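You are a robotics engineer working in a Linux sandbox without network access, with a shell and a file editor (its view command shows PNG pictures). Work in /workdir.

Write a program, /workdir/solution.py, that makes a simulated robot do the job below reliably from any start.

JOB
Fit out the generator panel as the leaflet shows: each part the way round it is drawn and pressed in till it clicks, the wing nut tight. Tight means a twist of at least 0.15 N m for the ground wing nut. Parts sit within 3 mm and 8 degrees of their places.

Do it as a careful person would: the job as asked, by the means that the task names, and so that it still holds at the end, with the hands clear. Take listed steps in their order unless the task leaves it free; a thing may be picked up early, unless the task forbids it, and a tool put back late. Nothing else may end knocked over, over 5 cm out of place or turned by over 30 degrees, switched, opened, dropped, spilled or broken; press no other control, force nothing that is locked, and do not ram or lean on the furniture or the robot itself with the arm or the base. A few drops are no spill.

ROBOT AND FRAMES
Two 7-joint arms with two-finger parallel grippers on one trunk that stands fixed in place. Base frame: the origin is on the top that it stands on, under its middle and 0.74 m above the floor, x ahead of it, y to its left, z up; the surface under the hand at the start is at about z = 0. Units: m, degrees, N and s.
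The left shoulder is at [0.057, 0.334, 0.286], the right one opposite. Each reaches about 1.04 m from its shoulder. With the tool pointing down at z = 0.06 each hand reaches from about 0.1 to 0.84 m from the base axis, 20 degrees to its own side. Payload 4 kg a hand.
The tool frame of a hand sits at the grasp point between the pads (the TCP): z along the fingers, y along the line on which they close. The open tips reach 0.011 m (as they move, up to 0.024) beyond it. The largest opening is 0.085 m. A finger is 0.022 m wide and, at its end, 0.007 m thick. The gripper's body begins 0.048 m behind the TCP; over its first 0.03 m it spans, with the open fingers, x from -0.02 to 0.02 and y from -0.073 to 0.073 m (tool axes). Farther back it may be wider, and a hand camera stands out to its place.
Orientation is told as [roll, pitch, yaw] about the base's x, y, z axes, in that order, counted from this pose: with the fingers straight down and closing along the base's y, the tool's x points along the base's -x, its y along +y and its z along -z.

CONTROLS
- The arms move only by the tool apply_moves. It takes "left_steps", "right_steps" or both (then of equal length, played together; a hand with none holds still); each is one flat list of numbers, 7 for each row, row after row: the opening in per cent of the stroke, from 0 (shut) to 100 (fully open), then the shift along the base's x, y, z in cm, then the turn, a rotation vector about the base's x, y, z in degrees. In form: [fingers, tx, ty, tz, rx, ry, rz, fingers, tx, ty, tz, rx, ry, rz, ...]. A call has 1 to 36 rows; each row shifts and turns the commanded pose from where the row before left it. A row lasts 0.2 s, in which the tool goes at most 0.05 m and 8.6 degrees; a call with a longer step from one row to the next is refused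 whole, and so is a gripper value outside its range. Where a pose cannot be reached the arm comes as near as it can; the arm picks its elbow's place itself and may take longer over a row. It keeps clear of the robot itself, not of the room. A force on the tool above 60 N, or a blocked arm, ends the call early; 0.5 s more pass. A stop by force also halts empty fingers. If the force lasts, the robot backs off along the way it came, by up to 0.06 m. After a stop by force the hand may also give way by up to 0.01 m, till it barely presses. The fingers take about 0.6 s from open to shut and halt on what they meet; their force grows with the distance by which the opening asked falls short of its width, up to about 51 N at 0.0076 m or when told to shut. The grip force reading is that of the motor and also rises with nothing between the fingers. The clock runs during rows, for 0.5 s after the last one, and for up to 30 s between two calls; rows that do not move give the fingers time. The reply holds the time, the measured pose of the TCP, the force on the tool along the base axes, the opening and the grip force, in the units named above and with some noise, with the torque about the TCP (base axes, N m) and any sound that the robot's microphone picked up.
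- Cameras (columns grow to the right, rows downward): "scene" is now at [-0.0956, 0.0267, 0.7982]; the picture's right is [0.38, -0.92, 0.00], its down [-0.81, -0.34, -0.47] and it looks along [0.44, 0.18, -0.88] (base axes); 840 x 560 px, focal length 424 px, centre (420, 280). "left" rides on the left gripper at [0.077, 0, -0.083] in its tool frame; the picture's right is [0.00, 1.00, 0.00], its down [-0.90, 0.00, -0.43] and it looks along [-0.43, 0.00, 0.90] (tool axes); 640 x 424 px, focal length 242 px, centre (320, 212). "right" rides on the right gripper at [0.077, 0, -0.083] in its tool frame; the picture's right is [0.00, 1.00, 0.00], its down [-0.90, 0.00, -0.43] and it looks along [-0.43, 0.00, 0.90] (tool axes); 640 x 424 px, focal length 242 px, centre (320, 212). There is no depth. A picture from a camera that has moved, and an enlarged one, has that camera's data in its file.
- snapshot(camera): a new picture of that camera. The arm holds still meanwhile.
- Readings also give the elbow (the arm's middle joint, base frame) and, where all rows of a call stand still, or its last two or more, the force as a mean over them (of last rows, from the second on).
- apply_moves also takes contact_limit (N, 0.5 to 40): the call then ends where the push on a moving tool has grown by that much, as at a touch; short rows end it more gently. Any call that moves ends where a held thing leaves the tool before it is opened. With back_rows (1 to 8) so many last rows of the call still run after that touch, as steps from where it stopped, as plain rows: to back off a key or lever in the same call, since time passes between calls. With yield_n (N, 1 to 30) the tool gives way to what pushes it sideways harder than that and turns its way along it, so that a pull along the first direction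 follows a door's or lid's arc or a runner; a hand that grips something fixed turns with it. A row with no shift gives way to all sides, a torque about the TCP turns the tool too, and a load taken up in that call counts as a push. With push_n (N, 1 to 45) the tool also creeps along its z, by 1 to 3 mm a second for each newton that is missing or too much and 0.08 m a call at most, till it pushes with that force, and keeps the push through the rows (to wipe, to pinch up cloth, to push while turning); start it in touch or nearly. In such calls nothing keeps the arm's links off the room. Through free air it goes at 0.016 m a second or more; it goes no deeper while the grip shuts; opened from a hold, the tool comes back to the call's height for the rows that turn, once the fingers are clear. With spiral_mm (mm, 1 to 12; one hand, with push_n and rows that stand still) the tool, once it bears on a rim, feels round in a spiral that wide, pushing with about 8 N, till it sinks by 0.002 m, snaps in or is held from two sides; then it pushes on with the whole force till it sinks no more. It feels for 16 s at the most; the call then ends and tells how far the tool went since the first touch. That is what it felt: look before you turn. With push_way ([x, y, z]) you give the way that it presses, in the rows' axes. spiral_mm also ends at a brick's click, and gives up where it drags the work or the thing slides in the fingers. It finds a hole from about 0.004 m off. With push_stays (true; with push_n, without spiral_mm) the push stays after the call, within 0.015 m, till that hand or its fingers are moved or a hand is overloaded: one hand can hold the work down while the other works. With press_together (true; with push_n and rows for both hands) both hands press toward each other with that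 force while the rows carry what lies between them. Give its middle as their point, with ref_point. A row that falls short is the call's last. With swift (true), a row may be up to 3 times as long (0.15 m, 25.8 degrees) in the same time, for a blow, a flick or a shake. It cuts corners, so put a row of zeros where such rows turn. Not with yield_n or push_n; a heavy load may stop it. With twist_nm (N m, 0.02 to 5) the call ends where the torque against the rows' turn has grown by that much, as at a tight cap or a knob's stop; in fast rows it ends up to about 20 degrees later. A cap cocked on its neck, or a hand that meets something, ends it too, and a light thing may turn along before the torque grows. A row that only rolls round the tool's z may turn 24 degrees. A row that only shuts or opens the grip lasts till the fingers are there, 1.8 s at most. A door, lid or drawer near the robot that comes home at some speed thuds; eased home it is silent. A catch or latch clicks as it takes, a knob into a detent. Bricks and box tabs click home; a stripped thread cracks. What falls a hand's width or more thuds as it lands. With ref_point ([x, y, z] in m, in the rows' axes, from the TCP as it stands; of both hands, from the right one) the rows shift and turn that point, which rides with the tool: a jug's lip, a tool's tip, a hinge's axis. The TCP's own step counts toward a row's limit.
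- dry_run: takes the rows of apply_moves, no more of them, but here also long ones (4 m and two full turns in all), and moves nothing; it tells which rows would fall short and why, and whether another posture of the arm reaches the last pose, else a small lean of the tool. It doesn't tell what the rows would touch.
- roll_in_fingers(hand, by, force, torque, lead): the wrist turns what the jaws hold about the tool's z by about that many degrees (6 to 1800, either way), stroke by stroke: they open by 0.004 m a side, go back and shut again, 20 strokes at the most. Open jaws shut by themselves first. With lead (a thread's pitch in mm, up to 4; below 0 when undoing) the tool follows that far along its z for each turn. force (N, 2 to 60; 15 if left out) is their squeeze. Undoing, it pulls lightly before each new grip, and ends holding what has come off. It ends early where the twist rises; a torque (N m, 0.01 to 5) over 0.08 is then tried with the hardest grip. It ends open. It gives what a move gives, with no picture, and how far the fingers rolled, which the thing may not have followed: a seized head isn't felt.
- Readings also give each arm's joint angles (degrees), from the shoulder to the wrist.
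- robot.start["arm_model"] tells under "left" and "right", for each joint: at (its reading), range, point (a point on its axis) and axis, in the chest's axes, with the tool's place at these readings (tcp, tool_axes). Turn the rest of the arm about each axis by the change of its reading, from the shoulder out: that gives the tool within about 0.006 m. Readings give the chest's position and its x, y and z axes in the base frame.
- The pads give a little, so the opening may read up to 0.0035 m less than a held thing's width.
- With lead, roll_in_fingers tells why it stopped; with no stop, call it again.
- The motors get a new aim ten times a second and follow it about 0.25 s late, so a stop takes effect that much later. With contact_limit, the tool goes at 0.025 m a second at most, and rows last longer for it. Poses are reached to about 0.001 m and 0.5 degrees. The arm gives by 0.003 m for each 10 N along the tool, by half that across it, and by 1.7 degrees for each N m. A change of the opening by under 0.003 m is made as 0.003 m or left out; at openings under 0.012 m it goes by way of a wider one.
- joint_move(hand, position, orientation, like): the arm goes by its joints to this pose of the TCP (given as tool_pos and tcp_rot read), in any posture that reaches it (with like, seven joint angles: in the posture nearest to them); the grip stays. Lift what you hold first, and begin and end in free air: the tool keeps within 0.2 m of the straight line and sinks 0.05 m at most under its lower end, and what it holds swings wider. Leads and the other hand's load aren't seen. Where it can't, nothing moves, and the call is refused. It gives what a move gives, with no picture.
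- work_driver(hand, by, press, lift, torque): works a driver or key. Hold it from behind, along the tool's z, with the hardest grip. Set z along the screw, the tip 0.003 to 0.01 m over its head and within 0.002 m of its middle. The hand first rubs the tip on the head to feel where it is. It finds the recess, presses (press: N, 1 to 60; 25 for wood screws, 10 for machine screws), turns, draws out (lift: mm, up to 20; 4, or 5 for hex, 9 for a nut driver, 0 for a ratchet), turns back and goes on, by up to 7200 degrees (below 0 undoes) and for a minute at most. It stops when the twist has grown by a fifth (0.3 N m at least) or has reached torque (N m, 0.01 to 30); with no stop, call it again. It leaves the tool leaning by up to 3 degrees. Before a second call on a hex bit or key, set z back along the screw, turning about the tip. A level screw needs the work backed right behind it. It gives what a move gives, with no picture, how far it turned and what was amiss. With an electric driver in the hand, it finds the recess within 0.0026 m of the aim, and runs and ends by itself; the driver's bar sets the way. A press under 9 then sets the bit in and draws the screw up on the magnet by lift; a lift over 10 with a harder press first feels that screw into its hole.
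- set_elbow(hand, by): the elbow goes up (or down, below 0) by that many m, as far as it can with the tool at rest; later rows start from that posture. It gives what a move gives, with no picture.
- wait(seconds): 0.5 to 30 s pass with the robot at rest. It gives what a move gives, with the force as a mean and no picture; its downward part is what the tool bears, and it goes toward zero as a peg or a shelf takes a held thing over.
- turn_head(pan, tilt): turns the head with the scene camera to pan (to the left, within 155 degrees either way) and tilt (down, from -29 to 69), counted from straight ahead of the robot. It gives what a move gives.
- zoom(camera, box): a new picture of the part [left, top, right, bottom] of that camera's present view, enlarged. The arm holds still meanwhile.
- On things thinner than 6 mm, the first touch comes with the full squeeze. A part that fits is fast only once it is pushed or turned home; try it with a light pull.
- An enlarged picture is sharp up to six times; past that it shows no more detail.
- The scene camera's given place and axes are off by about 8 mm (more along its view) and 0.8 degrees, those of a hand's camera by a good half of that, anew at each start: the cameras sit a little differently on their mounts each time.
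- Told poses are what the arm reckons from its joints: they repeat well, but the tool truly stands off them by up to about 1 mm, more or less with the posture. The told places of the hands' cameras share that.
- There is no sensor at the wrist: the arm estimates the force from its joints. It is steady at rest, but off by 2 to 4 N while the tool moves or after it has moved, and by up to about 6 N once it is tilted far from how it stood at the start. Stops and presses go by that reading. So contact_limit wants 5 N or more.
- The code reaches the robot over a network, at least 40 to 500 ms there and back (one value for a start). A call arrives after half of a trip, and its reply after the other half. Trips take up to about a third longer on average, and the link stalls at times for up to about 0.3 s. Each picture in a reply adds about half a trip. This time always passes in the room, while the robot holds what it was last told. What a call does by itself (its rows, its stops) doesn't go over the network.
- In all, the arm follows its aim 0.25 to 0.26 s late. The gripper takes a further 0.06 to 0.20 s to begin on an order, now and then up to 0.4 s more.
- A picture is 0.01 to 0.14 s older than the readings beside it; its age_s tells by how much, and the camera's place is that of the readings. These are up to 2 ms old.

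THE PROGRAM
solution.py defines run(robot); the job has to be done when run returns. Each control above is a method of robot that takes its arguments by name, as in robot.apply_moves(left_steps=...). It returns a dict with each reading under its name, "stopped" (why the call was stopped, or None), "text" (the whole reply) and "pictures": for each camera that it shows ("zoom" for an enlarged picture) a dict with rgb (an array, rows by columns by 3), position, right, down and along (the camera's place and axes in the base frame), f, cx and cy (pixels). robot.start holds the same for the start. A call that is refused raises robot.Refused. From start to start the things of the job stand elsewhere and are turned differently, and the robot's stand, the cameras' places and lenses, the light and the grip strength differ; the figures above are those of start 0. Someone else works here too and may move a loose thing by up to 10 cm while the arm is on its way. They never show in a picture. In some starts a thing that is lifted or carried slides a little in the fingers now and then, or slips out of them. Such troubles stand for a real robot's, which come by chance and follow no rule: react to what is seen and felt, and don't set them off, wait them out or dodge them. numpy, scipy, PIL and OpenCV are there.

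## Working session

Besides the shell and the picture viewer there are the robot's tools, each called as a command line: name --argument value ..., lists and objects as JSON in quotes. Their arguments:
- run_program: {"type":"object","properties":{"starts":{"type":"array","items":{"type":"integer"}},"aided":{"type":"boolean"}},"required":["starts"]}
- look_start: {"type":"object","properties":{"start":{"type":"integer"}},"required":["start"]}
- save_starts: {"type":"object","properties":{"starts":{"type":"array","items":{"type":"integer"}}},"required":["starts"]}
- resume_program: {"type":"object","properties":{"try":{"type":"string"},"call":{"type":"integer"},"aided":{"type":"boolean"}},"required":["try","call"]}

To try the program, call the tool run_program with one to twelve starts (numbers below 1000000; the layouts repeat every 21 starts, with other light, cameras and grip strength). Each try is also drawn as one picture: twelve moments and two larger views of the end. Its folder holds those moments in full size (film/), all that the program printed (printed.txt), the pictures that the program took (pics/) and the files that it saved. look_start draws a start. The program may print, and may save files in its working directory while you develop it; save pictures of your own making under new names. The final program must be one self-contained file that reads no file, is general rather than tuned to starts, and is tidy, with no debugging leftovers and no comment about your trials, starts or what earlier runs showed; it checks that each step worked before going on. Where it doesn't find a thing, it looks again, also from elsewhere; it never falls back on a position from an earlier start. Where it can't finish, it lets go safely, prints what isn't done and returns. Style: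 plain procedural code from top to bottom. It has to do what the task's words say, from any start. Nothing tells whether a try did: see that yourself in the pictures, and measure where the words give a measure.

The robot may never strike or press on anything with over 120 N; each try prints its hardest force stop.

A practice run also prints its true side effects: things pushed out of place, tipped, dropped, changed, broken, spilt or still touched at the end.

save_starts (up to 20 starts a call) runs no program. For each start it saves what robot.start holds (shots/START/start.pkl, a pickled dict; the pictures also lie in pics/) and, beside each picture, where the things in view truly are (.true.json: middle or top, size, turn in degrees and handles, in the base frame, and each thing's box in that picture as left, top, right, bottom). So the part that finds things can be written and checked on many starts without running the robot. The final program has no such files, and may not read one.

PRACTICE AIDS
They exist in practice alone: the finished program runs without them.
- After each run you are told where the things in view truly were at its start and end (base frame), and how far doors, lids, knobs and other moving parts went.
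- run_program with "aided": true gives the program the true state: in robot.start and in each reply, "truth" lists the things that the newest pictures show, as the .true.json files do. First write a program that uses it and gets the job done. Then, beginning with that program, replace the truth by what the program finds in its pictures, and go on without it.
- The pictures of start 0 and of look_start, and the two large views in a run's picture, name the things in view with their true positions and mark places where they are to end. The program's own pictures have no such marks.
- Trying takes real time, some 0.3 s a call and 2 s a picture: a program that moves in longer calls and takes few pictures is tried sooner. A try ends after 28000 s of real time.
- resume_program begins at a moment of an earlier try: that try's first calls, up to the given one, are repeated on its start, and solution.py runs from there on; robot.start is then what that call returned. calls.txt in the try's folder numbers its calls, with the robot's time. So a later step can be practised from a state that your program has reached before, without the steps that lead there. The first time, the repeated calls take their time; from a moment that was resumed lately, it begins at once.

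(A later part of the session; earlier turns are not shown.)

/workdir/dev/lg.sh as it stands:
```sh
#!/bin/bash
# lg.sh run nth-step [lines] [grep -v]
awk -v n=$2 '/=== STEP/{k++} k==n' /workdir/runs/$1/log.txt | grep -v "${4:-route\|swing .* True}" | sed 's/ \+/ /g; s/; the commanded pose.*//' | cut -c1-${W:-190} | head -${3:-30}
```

run_program --starts '[2,3,7,12,15,16]' --aided true

```text
start 2: the program ran to its end; ended at 1863 s after 781 calls; force stops 0; side effects: none; picture: runs/021_start2/film.png
truly, at the start (base frame, m): ground collar middle [0.745, 0.16, 0.005], turned 92.0 degrees; square outlet middle [0.539, -0.21, 0.017], turned 73.0 degrees; square outlet middle [0.322, -0.11, 0.017], turned -88.0 degrees; reset breaker middle [0.829, 0.041, 0.011], turned -164.0 degrees; reset breaker middle [0.843, -0.044, 0.011], turned 120.0 degrees; round outlet middle [0.724, -0.201, 0.019], turned -86.0 degrees; accessory port middle [0.628, -0.159, 0.017], turned 68.0 degrees; engine switch middle [0.19, -0.063, 0.014], turned 135.0 degrees; volt meter middle [0.542, 0.131, 0.018], turned 154.0 degrees; hour meter middle [0.169, 0.141, 0.016], turned 35.0 degrees; green pilot light middle [0.257, -0.248, 0.013], turned -81.0 degrees; orange pilot light middle [0.261, -0.149, 0.013], turned 96.0 degrees; dust cap middle [0.669, 0.11, 0.009], turned -24.0 degrees; ground wing nut middle [0.892, 0.145, 0.009], turned -8.0 degrees; generator panel leaflet middle [0.559, 0.294, 0.133], turned 0.0 degrees
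truly, at the end (base frame, m): ground collar middle [0.654, 0.031, 0.05], turned 90.0 degrees; square outlet middle [0.345, -0.041, 0.037], turned 0.0 degrees; square outlet middle [0.41, -0.041, 0.037], turned 0.0 degrees; reset breaker middle [0.589, -0.041, 0.042], turned 0.0 degrees; reset breaker middle [0.465, -0.041, 0.042], turned 1.0 degrees; round outlet middle [0.527, -0.041, 0.035], turned -120.0 degrees; accessory port middle [0.648, -0.041, 0.037], turned 97.0 degrees; engine switch middle [0.34, 0.031, 0.042], turned 0.0 degrees; volt meter middle [0.405, 0.031, 0.036], turned 0.0 degrees; hour meter middle [0.48, 0.031, 0.038], turned 0.0 degrees; green pilot light middle [0.542, 0.031, 0.042], turned -126.0 degrees; orange pilot light middle [0.589, 0.031, 0.042], turned 155.0 degrees; dust cap middle [0.648, -0.041, 0.054], turned -24.0 degrees; ground wing nut middle [0.655, 0.031, 0.063], turned 19.0 degrees; generator panel leaflet middle [0.559, 0.294, 0.133], turned 0.0 degrees
All parts are fitted.

start 3: the program ran to its end; ended at 2925 s after 1407 calls; force stops 0; side effects: none; picture: runs/021_start3/film.png
truly, at the start (base frame, m): ground collar middle [0.241, -0.192, 0.005], turned -59.0 degrees; square outlet middle [0.517, 0.469, 0.017], turned -117.0 degrees; square outlet middle [0.364, 0.475, 0.017], turned -167.0 degrees; reset breaker middle [0.392, -0.152, 0.011], turned -145.0 degrees; reset breaker middle [0.391, -0.27, 0.011], turned -92.0 degrees; round outlet middle [0.156, 0.193, 0.019], turned 168.0 degrees; accessory port middle [0.248, -0.252, 0.017], turned -82.0 degrees; engine switch middle [0.176, 0.52, 0.014], turned -152.0 degrees; volt meter middle [0.384, 0.589, 0.018], turned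 -9.0 degrees; hour meter middle [0.445, 0.27, 0.016], turned -175.0 degrees; green pilot light middle [0.136, 0.276, 0.013], turned -98.0 degrees; dust cap middle [0.202, -0.107, 0.009], turned 106.0 degrees; ground wing nut middle [0.428, -0.011, 0.009], turned -67.0 degrees; generator panel leaflet middle [0.607, 0.075, 0.133], turned -95.0 degrees; terminal box middle [0.67, -0.485, 0.025], turned -78.0 degrees
truly, at the end (base frame, m): ground collar middle [0.331, -0.004, 0.05], turned -26.0 degrees; square outlet middle [0.259, 0.305, 0.037], turned -90.0 degrees; square outlet middle [0.259, 0.24, 0.037], turned -90.0 degrees; reset breaker middle [0.259, 0.061, 0.042], turned -90.0 degrees; reset breaker middle [0.259, 0.185, 0.042], turned -90.0 degrees; round outlet middle [0.257, 0.119, 0.055], turned 147.0 degrees; accessory port middle [0.259, 0.002, 0.037], turned -48.0 degrees; engine switch middle [0.331, 0.31, 0.042], turned -90.0 degrees; volt meter middle [0.331, 0.245, 0.036], turned -90.0 degrees; hour meter middle [0.331, 0.17, 0.038], turned -90.0 degrees; green pilot light middle [0.331, 0.108, 0.042], turned -79.0 degrees; orange pilot light middle [0.331, 0.061, 0.042], turned -162.0 degrees; dust cap middle [0.259, 0.002, 0.054], turned 105.0 degrees; ground wing nut middle [0.483, -0.025, 0.006], turned 179.0 degrees
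All parts are fitted.

start 7: the program ran to its end; ended at 3672 s after 1582 calls; force stops 0; side effects: gp breaker1 on the floor; picture: runs/021_start7/film.png
truly, at the start (base frame, m): ground collar middle [0.345, -0.304, 0.005], turned 89.0 degrees; square outlet middle [0.476, 0.641, 0.017], turned 48.0 degrees; square outlet middle [0.434, 0.448, 0.017], turned -38.0 degrees; reset breaker middle [0.118, -0.03, 0.011], turned -48.0 degrees; reset breaker middle [0.392, -0.076, 0.011], turned 147.0 degrees; round outlet middle [0.216, -0.088, 0.019], turned -10.0 degrees; accessory port middle [0.252, -0.163, 0.017], turned 88.0 degrees; volt meter middle [0.383, 0.525, 0.018], turned -51.0 degrees; hour meter middle [0.447, 0.274, 0.016], turned -123.0 degrees; green pilot light middle [0.174, 0.259, 0.013], turned 135.0 degrees; orange pilot light middle [0.416, 0.374, 0.013], turned 59.0 degrees; dust cap middle [0.113, 0.145, 0.009], turned 129.0 degrees; ground wing nut middle [0.323, -0.166, 0.009], turned -113.0 degrees; generator panel leaflet middle [0.622, 0.295, 0.133], turned -93.0 degrees; terminal box middle [0.67, -0.435, 0.025], turned -78.0 degrees
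truly, at the end (base frame, m): ground collar middle [0.243, 0.005, 0.011], turned -121.0 degrees; square outlet middle [0.259, 0.29, 0.037], turned -90.0 degrees; square outlet middle [0.259, 0.355, 0.037], turned -90.0 degrees; reset breaker middle [0.259, 0.235, 0.042], turned -90.0 degrees; round outlet middle [0.259, 0.173, 0.035], turned 30.0 degrees; accessory port middle [0.259, 0.052, 0.037], turned 116.0 degrees; engine switch middle [0.331, 0.36, 0.042], turned -90.0 degrees; volt meter middle [0.331, 0.295, 0.036], turned -90.0 degrees; hour meter middle [0.331, 0.22, 0.038], turned -90.0 degrees; green pilot light middle [0.331, 0.158, 0.042], turned 165.0 degrees; orange pilot light middle [0.331, 0.111, 0.042], turned 112.0 degrees; dust cap middle [0.259, 0.052, 0.054], turned 71.0 degrees; ground wing nut middle [0.331, 0.045, 0.062], turned 31.0 degrees
All parts are fitted.

start 12: the program ran to its end; ended at 2097 s after 1008 calls; force stops 0; side effects: none; picture: runs/021_start12/film.png
truly, at the start (base frame, m): ground collar middle [0.414, 0.223, 0.005], turned 153.0 degrees; square outlet middle [0.108, 0.186, 0.017], turned 107.0 degrees; square outlet middle [0.315, 0.54, 0.017], turned 35.0 degrees; reset breaker middle [0.178, 0.141, 0.011], turned 153.0 degrees; reset breaker middle [0.554, -0.103, 0.011], turned -32.0 degrees; round outlet middle [0.296, -0.228, 0.019], turned -116.0 degrees; accessory port middle [0.226, -0.178, 0.017], turned 155.0 degrees; engine switch middle [0.438, 0.39, 0.014], turned -74.0 degrees; volt meter middle [0.176, 0.612, 0.018], turned -114.0 degrees; hour meter middle [0.47, 0.328, 0.016], turned 105.0 degrees; green pilot light middle [0.493, 0.407, 0.013], turned -6.0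 degrees; orange pilot light middle [0.547, 0.548, 0.013], turned 118.0 degrees; dust cap middle [0.475, 0.025, 0.009], turned 32.0 degrees; ground wing nut middle [0.198, -0.041, 0.009], turned 57.0 degrees; generator panel leaflet middle [0.623, 0.236, 0.133], turned -90.0 degrees
truly, at the end (base frame, m): ground collar middle [0.332, 0.045, 0.05], turned 138.0 degrees; square outlet middle [0.108, 0.186, 0.017], turned 107.0 degrees; square outlet middle [0.32, 0.303, 0.07], turned -81.0 degrees; reset breaker middle [0.259, 0.111, 0.042], turned 90.0 degrees; reset breaker middle [0.259, 0.235, 0.042], turned -90.0 degrees; round outlet middle [0.259, 0.173, 0.035], turned -89.0 degrees; accessory port middle [0.259, 0.052, 0.037], turned -105.0 degrees; engine switch middle [0.331, 0.36, 0.042], turned -90.0 degrees; volt meter middle [0.331, 0.295, 0.036], turned -90.0 degrees; hour meter middle [0.331, 0.22, 0.038], turned -90.0 degrees; green pilot light middle [0.331, 0.158, 0.042], turned -36.0 degrees; orange pilot light middle [0.331, 0.111, 0.042], turned 58.0 degrees; dust cap middle [0.259, 0.052, 0.054], turned -6.0 degrees; ground wing nut middle [0.331, 0.045, 0.063], turned -169.0 degrees
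All parts are fitted.

start 15: the program ran to its end; ended at 2457 s after 1159 calls; force stops 0; side effects: none; picture: runs/021_start15/film.png
truly, at the start (base frame, m): ground collar middle [0.108, 0.078, 0.005], turned 19.0 degrees; square outlet middle [0.539, 0.524, 0.017], turned -174.0 degrees; square outlet middle [0.438, 0.466, 0.017], turned 152.0 degrees; reset breaker middle [0.141, 0.331, 0.011], turned 120.0 degrees; reset breaker middle [0.105, -0.078, 0.011], turned 174.0 degrees; round outlet middle [0.138, 0.16, 0.019], turned -62.0 degrees; accessory port middle [0.194, -0.08, 0.017], turned 135.0 degrees; engine switch middle [0.324, 0.582, 0.014], turned 106.0 degrees; volt meter middle [0.418, 0.374, 0.018], turned -140.0 degrees; hour meter middle [0.354, 0.645, 0.016], turned -121.0 degrees; green pilot light middle [0.26, 0.59, 0.013], turned 154.0 degrees; dust cap middle [0.414, 0.031, 0.009], turned 23.0 degrees; ground wing nut middle [0.286, -0.006, 0.009], turned -116.0 degrees; generator panel leaflet middle [0.591, 0.216, 0.133], turned -93.0 degrees
truly, at the end (base frame, m): ground collar middle [0.331, 0.145, 0.05], turned -13.0 degrees; square outlet middle [0.259, 0.39, 0.037], turned -91.0 degrees; square outlet middle [0.259, 0.455, 0.037], turned -90.0 degrees; reset breaker middle [0.121, 0.222, 0.018], turned 111.0 degrees; reset breaker middle [0.259, 0.335, 0.042], turned -91.0 degrees; round outlet middle [0.259, 0.273, 0.035], turned -90.0 degrees; accessory port middle [0.259, 0.152, 0.037], turned 105.0 degrees; engine switch middle [0.331, 0.46, 0.042], turned -90.0 degrees; volt meter middle [0.331, 0.395, 0.036], turned -90.0 degrees; hour meter middle [0.331, 0.32, 0.038], turned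 -90.0 degrees; green pilot light middle [0.331, 0.258, 0.042], turned 35.0 degrees; orange pilot light middle [0.304, 0.284, 0.017], turned 172.0 degrees; dust cap middle [0.259, 0.152, 0.054], turned 45.0 degrees; ground wing nut middle [0.331, 0.145, 0.063], turned 84.0 degrees
All parts are fitted.

start 16: the program ran to its end; ended at 1231 s after 630 calls; force stops 0; side effects: none; picture: runs/021_start16/film.png
truly, at the start (base frame, m): ground collar middle [0.344, 0.036, 0.005], turned -71.0 degrees; square outlet middle [0.469, 0.158, 0.017], turned 84.0 degrees; square outlet middle [0.312, 0.385, 0.017], turned 0.0 degrees; reset breaker middle [0.224, -0.253, 0.011], turned -80.0 degrees; reset breaker middle [0.066, -0.096, 0.011], turned -142.0 degrees; round outlet middle [0.027, 0.163, 0.019], turned 94.0 degrees; accessory port middle [0.192, 0.014, 0.017], turned -37.0 degrees; engine switch middle [0.688, 0.327, 0.014], turned -145.0 degrees; volt meter middle [0.647, 0.424, 0.018], turned -15.0 degrees; hour meter middle [0.598, 0.259, 0.016], turned 90.0 degrees; green pilot light middle [0.563, 0.4, 0.013], turned 63.0 degrees; orange pilot light middle [0.761, 0.441, 0.013], turned -27.0 degrees; dust cap middle [0.274, -0.039, 0.009], turned -13.0 degrees; ground wing nut middle [-0.034, 0.21, 0.009], turned -1.0 degrees; generator panel leaflet middle [0.539, -0.02, 0.133], turned -138.0 degrees
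truly, at the end (base frame, m): ground collar middle [0.266, 0.081, 0.05], turned -86.0 degrees; square outlet middle [0.434, 0.351, 0.037], turned -135.0 degrees; square outlet middle [0.388, 0.305, 0.037], turned -135.0 degrees; reset breaker middle [0.349, 0.266, 0.042], turned -135.0 degrees; reset breaker middle [0.262, 0.178, 0.042], turned 45.0 degrees; round outlet middle [0.305, 0.222, 0.035], turned -17.0 degrees; accessory port middle [0.22, 0.137, 0.037], turned -27.0 degrees; engine switch middle [0.489, 0.303, 0.042], turned -135.0 degrees; volt meter middle [0.443, 0.257, 0.036], turned -135.0 degrees; hour meter middle [0.39, 0.204, 0.038], turned -135.0 degrees; green pilot light middle [0.346, 0.161, 0.042], turned 34.0 degrees; orange pilot light middle [0.313, 0.127, 0.042], turned -162.0 degrees; dust cap middle [0.22, 0.137, 0.054], turned 2.0 degrees; ground wing nut middle [0.266, 0.081, 0.063], turned -45.0 degrees
All parts are fitted.
```

```bash
cd /workdir/dev; python3 t_sum.py 021; wc -l ../tmp/mc0.txt; grep -o "[a-z]*=[^ ]*\( [^ =]*\)\{0,6\}!![^=]*" ../tmp/mc0.txt | cut -c1-170 | head -40; tail -3 ../tmp/mc0.txt | cut -c1-200
```

```text
## 021_start12 ['END real 2249'] 
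   FAIL ground collar   DROPhover search3 sF3 noplan3 pickF1 setinF1 swingF2 inhandF1 revF1 hunt18
   ok   volt meter      DROPhover search1 setinF1 inhandF1 hunt1 askew:w277x1
   FAIL square outlet   DROPcarry search3 noplan3 setinF1 inhandF1 hunt3 askew:w300x3
   FAIL square outlet   search2 noplan3 hunt2 askew:w318x2
   ok   reset breaker   DROPhover search1 setinF1 inhandF1 hunt1 askew:w332x1
   ok   accessory port  DROPhover search1 setinF1 tips1 inhandF1 hunt1 askew:w356x1
   ok   dust cap        DROPhover search1 setinF1 inhandF1 hunt1 askew:w369x1
## 021_start15 ['END real 2281'] 
   ok   ground wing nut DROPlift search1
   ok   engine switch   DROPhover search1 setinF1 push1 inhandF1
   FAIL orange pilot li DROPcarry search10 pickF8 setinF1 inhandF1 revF9 hunt10 askew:w081x10
   ok   square outlet   DROPhover search1 setinF1 inhandF1 hunt1 askew:w179x1
   ok   reset breaker   tips1
   FAIL reset breaker   DROPlift search25 push1 swingF1 revF25
   ok   round outlet    left1 search1 pickF1
   ok   accessory port  left1 tips1
   ok   dust cap        DROPlift search1
## 021_start16 ['END real 1249'] 
   ok   ground wing nut inhandF1
   ok   hour meter      DROPhover search1 setinF1 inhandF1 hunt1 askew:w038x1
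   ok   volt meter      DROPhover search1 setinF1 inhandF1
   ok   engine switch   DROPhover search1 setinF1 inhandF1
   ok   green pilot lig pickF1 revF1
   ok   square outlet   tips1
   ok   reset breaker   DROPhover search1 setinF1 inhandF1 hunt1 askew:w110x1
   ok   reset breaker   DROPcarry search1 setinF1 inhandF1 hunt1 askew:w127x1
## 021_start2 ['END real 1769'] 
   ok   ground wing nut DROPcarry search1 setinF1 inhandF1 hunt1 askew:w060x1
   ok   hour meter      DROPlift search1
   ok   volt meter      DROPhover search1 setinF1 inhandF1 hunt1 askew:w096x1
   ok   green pilot lig DROPcarry search2 setinF1 push5 inhandF1 revF1
   ok   reset breaker   DROPlift search1
   ok   reset breaker   push1
   ok   accessory port  DROPlift search1 tips1
## 021_start3 ['END real 3071'] 
   ok   ground collar   DROPlift search1
   FAIL ground wing nut DROPhover search7 sF3 noplan3 setinF1 push5 REF1 inhandF1 revF4 hunt16 askew:w065x4
   ok   hour meter      DROPhover search1 setinF1 inhandF1 hunt1 askew:w294x1
   ok   volt meter      DROPcarry search1 setinF1 inhandF1
   ok   engine switch   DROPhover search1 setinF1 REF2 inhandF1 hunt1 askew:w318x1
   ok   green pilot lig DROPlift search1 push2
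   ok   orange pilot li DROPlift search1 push1
   ok   square outlet   DROPhover search2 setinF4 push1 aside1 inhandF5 revF1 hunt2 askew:w387x2
   ok   reset breaker   DROPcarry search1 setinF1 REF2 inhandF1 hunt1 askew:w424x1
   FAIL round outlet    DROPhover search1 setinF1 push13 inhandF1 hunt1 askew:w444x1
   ok   accessory port  tips1
## 021_start7 ['END real 3929'] 
   FAIL ground collar   DROPhover search4 sF3 noplan3 setinF1 inhandF1 revF1 hunt1 askew:w047x1
   ok   hour meter      DROPhover left1 search1 setinF1 tips1 inhandF1 hunt1 askew:w166x1
   ok   volt meter      DROPhover search1 setinF1 inhandF1 hunt1 askew:w178x1
   ok   engine switch   DROPhover search1 setinF1 inhandF1 hunt1 askew:w195x1
   ok   orange pilot li DROPlift search1
   ok   square outlet   DROPhover search1 setinF1 inhandF1 hunt1 askew:w228x1
   ok   square outlet   DROPlift search1
   ok   reset breaker   DROPhover search2 sF1 noplan1 setinF1 inhandF1 hunt20 askew:w346x1
   FAIL reset breaker   search3 sF3 noplan3
   ok   round outlet    DROPlift search1
   ok   accessory port  left1 tips1
63 ../tmp/mc0.txt
brea=r13/24NOROUTE!!l14/24 roun
swit=l12/24NOROUTE!!r17/48>l2/0 ligh
swit=l17/48NOROUTE!!l18/48NOROUTE!!l25/48NOROUTE!!l26/48NOROUTE!!r17/84>l8/24 ligh
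brea=l13/24NOROUTE!!r15/24NOROUTE!!r18/48>r3/0 brea
roun=r17/48NOROUTE!!r18/60NOROUTE!!r25/48NOROUTE!!r26/60NOROUTE!!l16/84>l12/24>l1/0 port
coll=r90/90PUSH[-25  25]>r90/90PUSH[-9 34]>r91/77PUSH[-9 34]>NONE!![-29 104][399 329]^89 nut
squa=l14/24NOROUTE!!r16/60>r3/0 brea
brea=r19/60NOROUTE!!r27/60NOROUTE!!r20/84>l8/24 roun
brea=l19/60NOROUTE!!l27/60NOROUTE!!l19/84>r7/24 roun
squa=l93/107PUSH[ 25 -25]>l93/107PUSH[ 25 -25]>l94/76PUSH[34  9]>NONE!![-590  -24][990  30]^81 brea
60 park [True, True] [-160, -20]: coll=l8/12 nut=l5/0 hour=l4/0 volt=l16/48>l3/0 swit=r18/60>l4/0 ligh=l20/120>r15/48>r2/0 ligh=r21/132>r15/48>r2/0 squa=l6/12 squa=r5/12 brea=l11/24 brea=r21/132>l9/24
61 park [True, True] [-60, 0]: coll=l4/0 nut=r4/0 hour=l2/0 volt=l2/0 swit=l20/132>l10/24 ligh=r21/132>l15/48>l2/0 ligh=l6/24 squa=r3/0 squa=l93/107PUSH[ 25 -25]>l93/107PUSH[ 25 -25]>l94/76PUSH[34  9]
62 park [True, True] [0, -60]: coll=l92/93PUSH[  9 -34]>l92/93PUSH[34  9]>l92/96PUSH[34  9]>l92/96PUSH[  9 -34]>l100/68PUSH[ 77 -21]>l95/99PUSH[-9 34]>l94/99PUSH[-21  77]>l94/96PUSH[  9 -34]>l94/99PUS
```

```bash
cd /workdir/dev; grep -c GAVEUP ../tmp/mc0.txt; f() { echo "#### $1 $2"; W=200 ./lg.sh $1 $2 400 | grep -A400 DROP | grep -v "press\|in hand\|\] aim\|\] None\|fallen?" | head -$3; }; f 021_start12 1 12; f 021_start7 1 9; f 021_start3 2 22; f 021_start12 8 7
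```

```text
8
#### 021_start12 1
[ 168.4] DROP ground collar hover [0. 0. 0.]
[ 175.0] set_in False [ 0.1 -0.4 23.1] [ 0.1 0.1 -0.1]
[ 180.8] recognise w035 [439. 355. 12.] engine switch at [437.8 390.1 13.5] yaw -74.8 lean 80 | true engine switch d [-0.2 0.1 -0.5] yaw -74.0 tilt 79 met 0.75
[ 180.8] recognise w036 [319. 503. 12.] square outlet at [315.8 541.7 16.6] yaw 34.7 lean 0 | true square outlet d [ 0.8 1.7 -0.4] yaw 35.0 tilt 0 met 0.80
[ 180.8] recognise w037 [547. 519. 12.] orange pilot light at [547.3 548.6 12.5] yaw 0.0 lean 0 | true orange pilot light d [ 0.3 0.6 -0.5] yaw 118.0 tilt 0 met 0.90
[ 192.2] recognise w039 [131. 167. 12.] square outlet at [108.4 185. 16.6] yaw 107.4 lean 0 | true square outlet d [ 0.4 -1. -0.4] yaw 107.0 tilt 0 met 0.74
[ 207.3] hunt w047 12
[ 221.6] hunt w054 14
[ 225.0] recognise w056 [475. 7. 12.] dust cap at [474.1 24.4 8.9] yaw -0.0 lean 0 | true dust cap d [-0.9 -0.6 -0.1] yaw 32.0 tilt 0 met 0.91
[ 225.0] hunt w057 14
[ 238.6] hunt w061 22
[ 250.0] hunt w071 9
#### 021_start7 1
[ 135.4] DROP ground collar hover [ -9. -15. 0.]
[ 142.6] set_in False [ 0.3 -0.4 24. ] [ 0.1 -0.2 0. ]
[ 175.6] hunt w047 12 FOUND ground collar at [232.2 -6.1 25.5] yaw -0.4 lean 79 | true ground collar d [-10.8 -11.1 14.5] yaw -121.0 tilt 180 met 0.63 floor 0.000
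[ 175.6] search True []
[ 175.6] plan left cost 13.7 direct True pitch 24
[ 194.5] review None
[ 324.4] recognise w064 [471. 296. 12.] hour meter at [449.3 273.8 15.6] yaw -122.4 lean 0 | true hour meter d [ 2.3 -0.2 -0.4] yaw -123.0 tilt 0 met 0.74
[ 399.1] recognise w075 [455. 428. 12.] square outlet at [435.3 447.6 16.6] yaw -37.5 lean 0 | true square outlet d [ 1.3 -0.4 -0.4] yaw -38.0 tilt 0 met 0.83
[ 441.8] search False ['ground collar']
#### 021_start3 2
[ 201.2] DROP ground wing nut hover [6. 3. 0.]
[ 208.6] set_in False [ 0.1 -0.1 14. ] [ 0.2 -0. -0.2]
[ 261.0] hunt w065 13 FOUND ground wing nut at [455.7 28.7 6.4] yaw -84.7 lean 90 | true ground wing nut d [-0.3 -0.3 -1.6] yaw -84.0 tilt 90 met 0.56 floor 0.000
[ 261.0] search True []
[ 261.0] plan right cost 89.5 direct push [ 0.009 -0.034 0. ] pitch 90
[ 266.4] review ground wing nut at [456.1 28.9 8.2] yaw -85.1 lean 90 | true ground wing nut d [ 0.1 -0.1 0.2] yaw -84.0 tilt 90 met 0.75
[ 266.4] plan right cost 89.4 direct push [ 0.009 -0.034 0. ] pitch 90
[ 279.3] push_along ground wing nut at [465.1 -6.1 8.2] yaw -85.1 lean 90 | true ground wing nut d [ 4.1 -0.1 0.2] yaw -124.0 tilt 90
[ 279.3] plan right cost 89.8 direct push [0.025 0.025 0. ] pitch 90
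[ 284.9] review None
[ 314.0] hunt w080 2 FOUND ground wing nut at [459.5 -6. 8.8] yaw -123.3 lean 89 | true ground wing nut d [-1.5 0. 0.8] yaw -124.0 tilt 90 met 0.70 floor 0.000
[ 314.0] search True []
[ 314.0] plan right cost 90.5 direct push [-0.009 0.034 0. ] pitch 89
[ 321.5] review ground wing nut at [460.2 -6.3 8. ] yaw -124.1 lean 90 | true ground wing nut d [-0.8 -0.3 0. ] yaw -124.0 tilt 90 met 0.65
[ 321.5] plan right cost 89.9 direct push [-0.009 0.034 0. ] pitch 90
[ 334.4] push_along ground wing nut at [451.1 28.1 8. ] yaw -124.1 lean 90 | true ground wing nut d [-6.9 9.1 0. ] yaw -166.0 tilt 90
[ 334.4] plan right cost 90.1 direct push [-0.025 -0.025 0. ] pitch 90
[ 339.9] review None
[ 364.8] hunt w093 1 FOUND ground wing nut at [457.7 18.1 7.9] yaw -165.9 lean 90 | true ground wing nut d [-0.3 -0.9 -0.1] yaw -166.0 tilt 90 met 0.64 floor 0.000
[ 364.8] search True []
[ 364.8] plan right cost 90.6 direct push [0.025 0.025 0. ] pitch 90
[ 374.4] review ground wing nut at [458.3 18.3 9.1] yaw -166.8 lean 90 | true ground wing nut d [ 0.3 -0.7 1.1] yaw -166.0 tilt 90 met 0.72
#### 021_start12 8
[1553.7] DROP square outlet carry [ -5. -68. 22.]
[1561.4] set_in False [ 0.4 1.2 25.3] [ 0.1 -0.2 -0. ]
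[1593.6] hunt w300 16 FOUND square outlet at [319.5 302.8 68.3] yaw -171.6 lean 180 | true square outlet d [-0.5 -0.2 -1.7] yaw -81.0 tilt 180 met 0.68 floor 0.042
[1593.6] search True ['ground collar']
[1593.6] plan None
[1601.0] recognise w303 [111. 187. 12.] square outlet at [108.5 185.4 16.5] yaw 107.4 lean 0 | true square outlet d [ 0.5 -0.6 -0.5] yaw 107.0 tilt 0 met 0.95
[1616.4] hunt w306 19 FOUND square outlet at [319.6 302.8 68.5] yaw -81.6 lean 180 | true square outlet d [-0.4 -0.2 -1.5] yaw -81.0 tilt 180 met 0.69 floor 0.042
```

```bash
cd /workdir/dev; f() { echo "#### $1 $2"; W=200 ./lg.sh $1 $2 400 | grep -A400 DROP | grep -v "press\|in hand\|\] aim\|\] None\|fallen?\|search True" | head -$3; }; f 021_start15 7 10; f 021_start15 11 14; f 021_start3 12 9; f 021_start2 6 16; f 021_start7 10 5; grep "fallen?" ../runs/021_start12/log.txt | head -5 | cut -c1-200
```

```text
#### 021_start15 7
[ 719.2] DROP orange pilot light carry [-93. 15. 28.]
[ 728.2] set_in False [ 0.5 0. 15.3] [ 0.2 -0.1 -0.2]
[ 757.3] hunt w081 12 FOUND orange pilot light at [259.6 148.6 46.1] yaw -141.5 lean 26 | true ground collar d [-71.4 3.6 -3.9] yaw -13.0 tilt 0 met 0.66 floor 0.042
[ 757.3] plan right cost 4.3 direct True pitch 12
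[ 762.5] review orange pilot light at [255.8 152.7 42.7] yaw -147.6 lean 29 | true ground collar d [-75.2 7.7 -7.3] yaw -13.0 tilt 0 met 0.55
[ 762.5] plan right cost 4.7 direct True pitch 12
[ 766.9] review None
[ 785.6] hunt w090 12 FOUND orange pilot light at [255.1 153.3 38.8] yaw 68.8 lean 23 | true ground collar d [-75.9 8.3 -11.2] yaw -13.0 tilt 0 met 0.67 floor 0.042
[ 785.6] plan right cost 6.7 direct True pitch 24
[ 791.0] review orange pilot light at [255. 154.1 38. ] yaw 69.0 lean 23 | true ground collar d [-76. 9.1 -12. ] yaw -13.0 tilt 0 met 0.71
#### 021_start15 11
[1501.4] DROP reset breaker lift [0. 0. 0.]
[1513.9] recognise w197 [135. 228. 12.] reset breaker at [123.1 222.6 17.5] yaw -66.7 lean 180 | true reset breaker d [ 2.1 0.6 -0.5] yaw 111.0 tilt 154 met 0.59
[1513.9] plan right cost 22.5 direct False pitch 144
[1527.9] review None
[1541.7] recognise w204 [135. 228. 12.] reset breaker at [123.1 222.6 17.5] yaw -66.7 lean 180 | true reset breaker d [ 2.1 0.6 -0.5] yaw 111.0 tilt 154 met 0.59
[1541.7] plan right cost 23.2 direct False pitch 156
[1553.3] review None
[1564.2] recognise w211 [135. 228. 12.] reset breaker at [123.1 222.6 17.5] yaw 113.3 lean 180 | true reset breaker d [ 2.1 0.6 -0.5] yaw 111.0 tilt 154 met 0.59
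[1564.2] plan right cost 24.8 direct False pitch 156
[1575.9] review None
[1589.0] recognise w218 [135. 228. 12.] reset breaker at [123.1 222.6 17.5] yaw 113.3 lean 180 | true reset breaker d [ 2.1 0.6 -0.5] yaw 111.0 tilt 154 met 0.58
[1589.0] plan right cost 25.9 direct False pitch 156
[1601.0] review None
[1613.3] recognise w225 [135. 228. 12.] reset breaker at [123.1 222.6 17.5] yaw 113.3 lean 180 | true reset breaker d [ 2.1 0.6 -0.5] yaw 111.0 tilt 154 met 0.59
#### 021_start3 12
[2491.1] DROP round outlet hover [-0. 0. 0.]
[2496.5] ! apply_moves stopped in row 3 (right hand): the force on the tool changed by as much as was asked
[2498.0] set_in False [-0. 0.1 43.2] [0.2 0.2 0.4]
[2514.1] hunt w444 18 FOUND round outlet at [256.7 118.5 54.2] yaw -90.3 lean 30 | true round outlet d [-0.3 -0.5 0.2] yaw 146.0 tilt 30 met 0.88 floor 0.042
[2514.1] plan right cost 13.6 direct push [ 0.034 -0.009 0. ] pitch 30
[2520.4] review round outlet at [256.1 118.7 54.1] yaw -90.3 lean 30 | true round outlet d [-0.9 -0.3 0.1] yaw 146.0 tilt 30 met 0.85
[2520.4] plan right cost 13.0 direct push [ 0.034 -0.009 0. ] pitch 30
[2528.7] ! apply_moves stopped in row 5 (right hand): the force on the tool changed by as much as was asked
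[2531.2] push_along round outlet at [254.3 118.5 54.1] yaw -90.3 lean 30 | true round outlet d [-2.7 -0.5 0.1] yaw 146.0 tilt 30
#### 021_start2 6
[ 963.7] DROP green pilot light carry [ 43. -63. 29.]
[ 965.1] ! apply_moves None thud
[ 973.4] set_in False [ 0.1 -0.2 14.9] [0. 0.1 0.1]
[ 979.4] recognise w113 [776. -76. 12.] green pilot light at [788.5 -76.7 12.5] yaw -172.0 lean 180 | true green pilot light d [-0.5 0.3 -0.5] yaw -12.0 tilt 180 met 0.89
[ 979.4] plan right cost 91.2 direct push [-0.009 0.034 0. ] pitch 165
[ 996.9] recognise w115 [789. -77. 12.] green pilot light at [789.1 -77.2 12.9] yaw 79.5 lean 180 | true green pilot light d [ 0.1 -0.2 -0.1] yaw -12.0 tilt 180 met 0.70
[ 996.9] plan right cost 20.6 direct False pitch 144
[1012.5] recognise w117 [789. -77. 13.] green pilot light at [789.1 -76.5 12.6] yaw 180.0 lean 180 | true green pilot light d [ 0.1 0.5 -0.4] yaw -12.0 tilt 180 met 0.65
[1012.5] plan right cost 91.0 direct push [0.009 0.034 0. ] pitch 165
[1024.9] recognise w119 [789. -76. 13.] green pilot light at [789.5 -77.1 12.5] yaw 40.0 lean 180 | true green pilot light d [ 0.5 -0.1 -0.5] yaw -12.0 tilt 180 met 0.66
[1024.9] plan right cost 20.7 direct False pitch 144
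[1038.1] recognise w121 [790. -77. 13.] green pilot light at [789.9 -77.2 12.8] yaw -100.0 lean 180 | true green pilot light d [ 0.9 -0.2 -0.2] yaw -12.0 tilt 180 met 0.70
[1038.1] plan right cost 91.1 direct push [ 0.025 -0.025 0. ] pitch 165
[1051.0] recognise w123 [790. -77. 13.] green pilot light at [789.3 -77.1 13. ] yaw 120.1 lean 180 | true green pilot light d [ 0.3 -0.1 0. ] yaw -12.0 tilt 180 met 0.75
[1051.0] plan right cost 90.5 direct push [ 0.025 -0.025 0. ] pitch 165
[1070.5] push_along green pilot light at [ 814.2 -102.8 13. ] yaw 120.1 lean 180 | true green pilot light d [-1.8 -1.8 0. ] yaw -12.0 tilt 180
#### 021_start7 10
[1834.9] DROP reset breaker hover [ 10. -10. 0.]
[1837.2] ! apply_moves None thud
[1841.7] set_in False [-0.4 -0.2 20.9] [0.3 0.1 0.1]
[1854.7] hunt w257 13
[1972.3] hunt w282 23
[ 192.2] fallen? w040 [350.  24.  52.] 4 ground collar at [332.3  41.9  44.6] yaw -131.8 lean 12 | true ground collar d [ 0.3 -3.1 -5.4] yaw 138.0 tilt 0 met 0.61
[ 192.2] fallen? w042 [295.  24.  52.] 2 ground collar at [268.    5.1  45.1] yaw -91.1 lean 110 | true ground collar d [-64.  -39.9  -4.9] yaw 138.0 tilt 0 met 0.64
[ 192.2] fallen? w046 [240.  24.  52.] 1 ground collar at [238.    3.2  39.8] yaw -0.1 lean 70 | true ground wing nut d [40.  44.2 30.8] yaw 57.0 tilt 0 met 0.78
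[ 211.7] fallen? w051 [295.  74.  52.] 3 ground collar at [261.2  64.8  54. ] yaw -101.9 lean 69 | true ground collar d [-70.8  19.8   4. ] yaw 138.0 tilt 0 met 0.65
[ 211.7] fallen? w053 [295. 124.  52.] 6 ground collar at [267.6 137.2  79.6] yaw -1.2 lean 53 | true reset breaker d [89.6 -3.8 68.6] yaw 153.0 tilt 79 met 0.79
```

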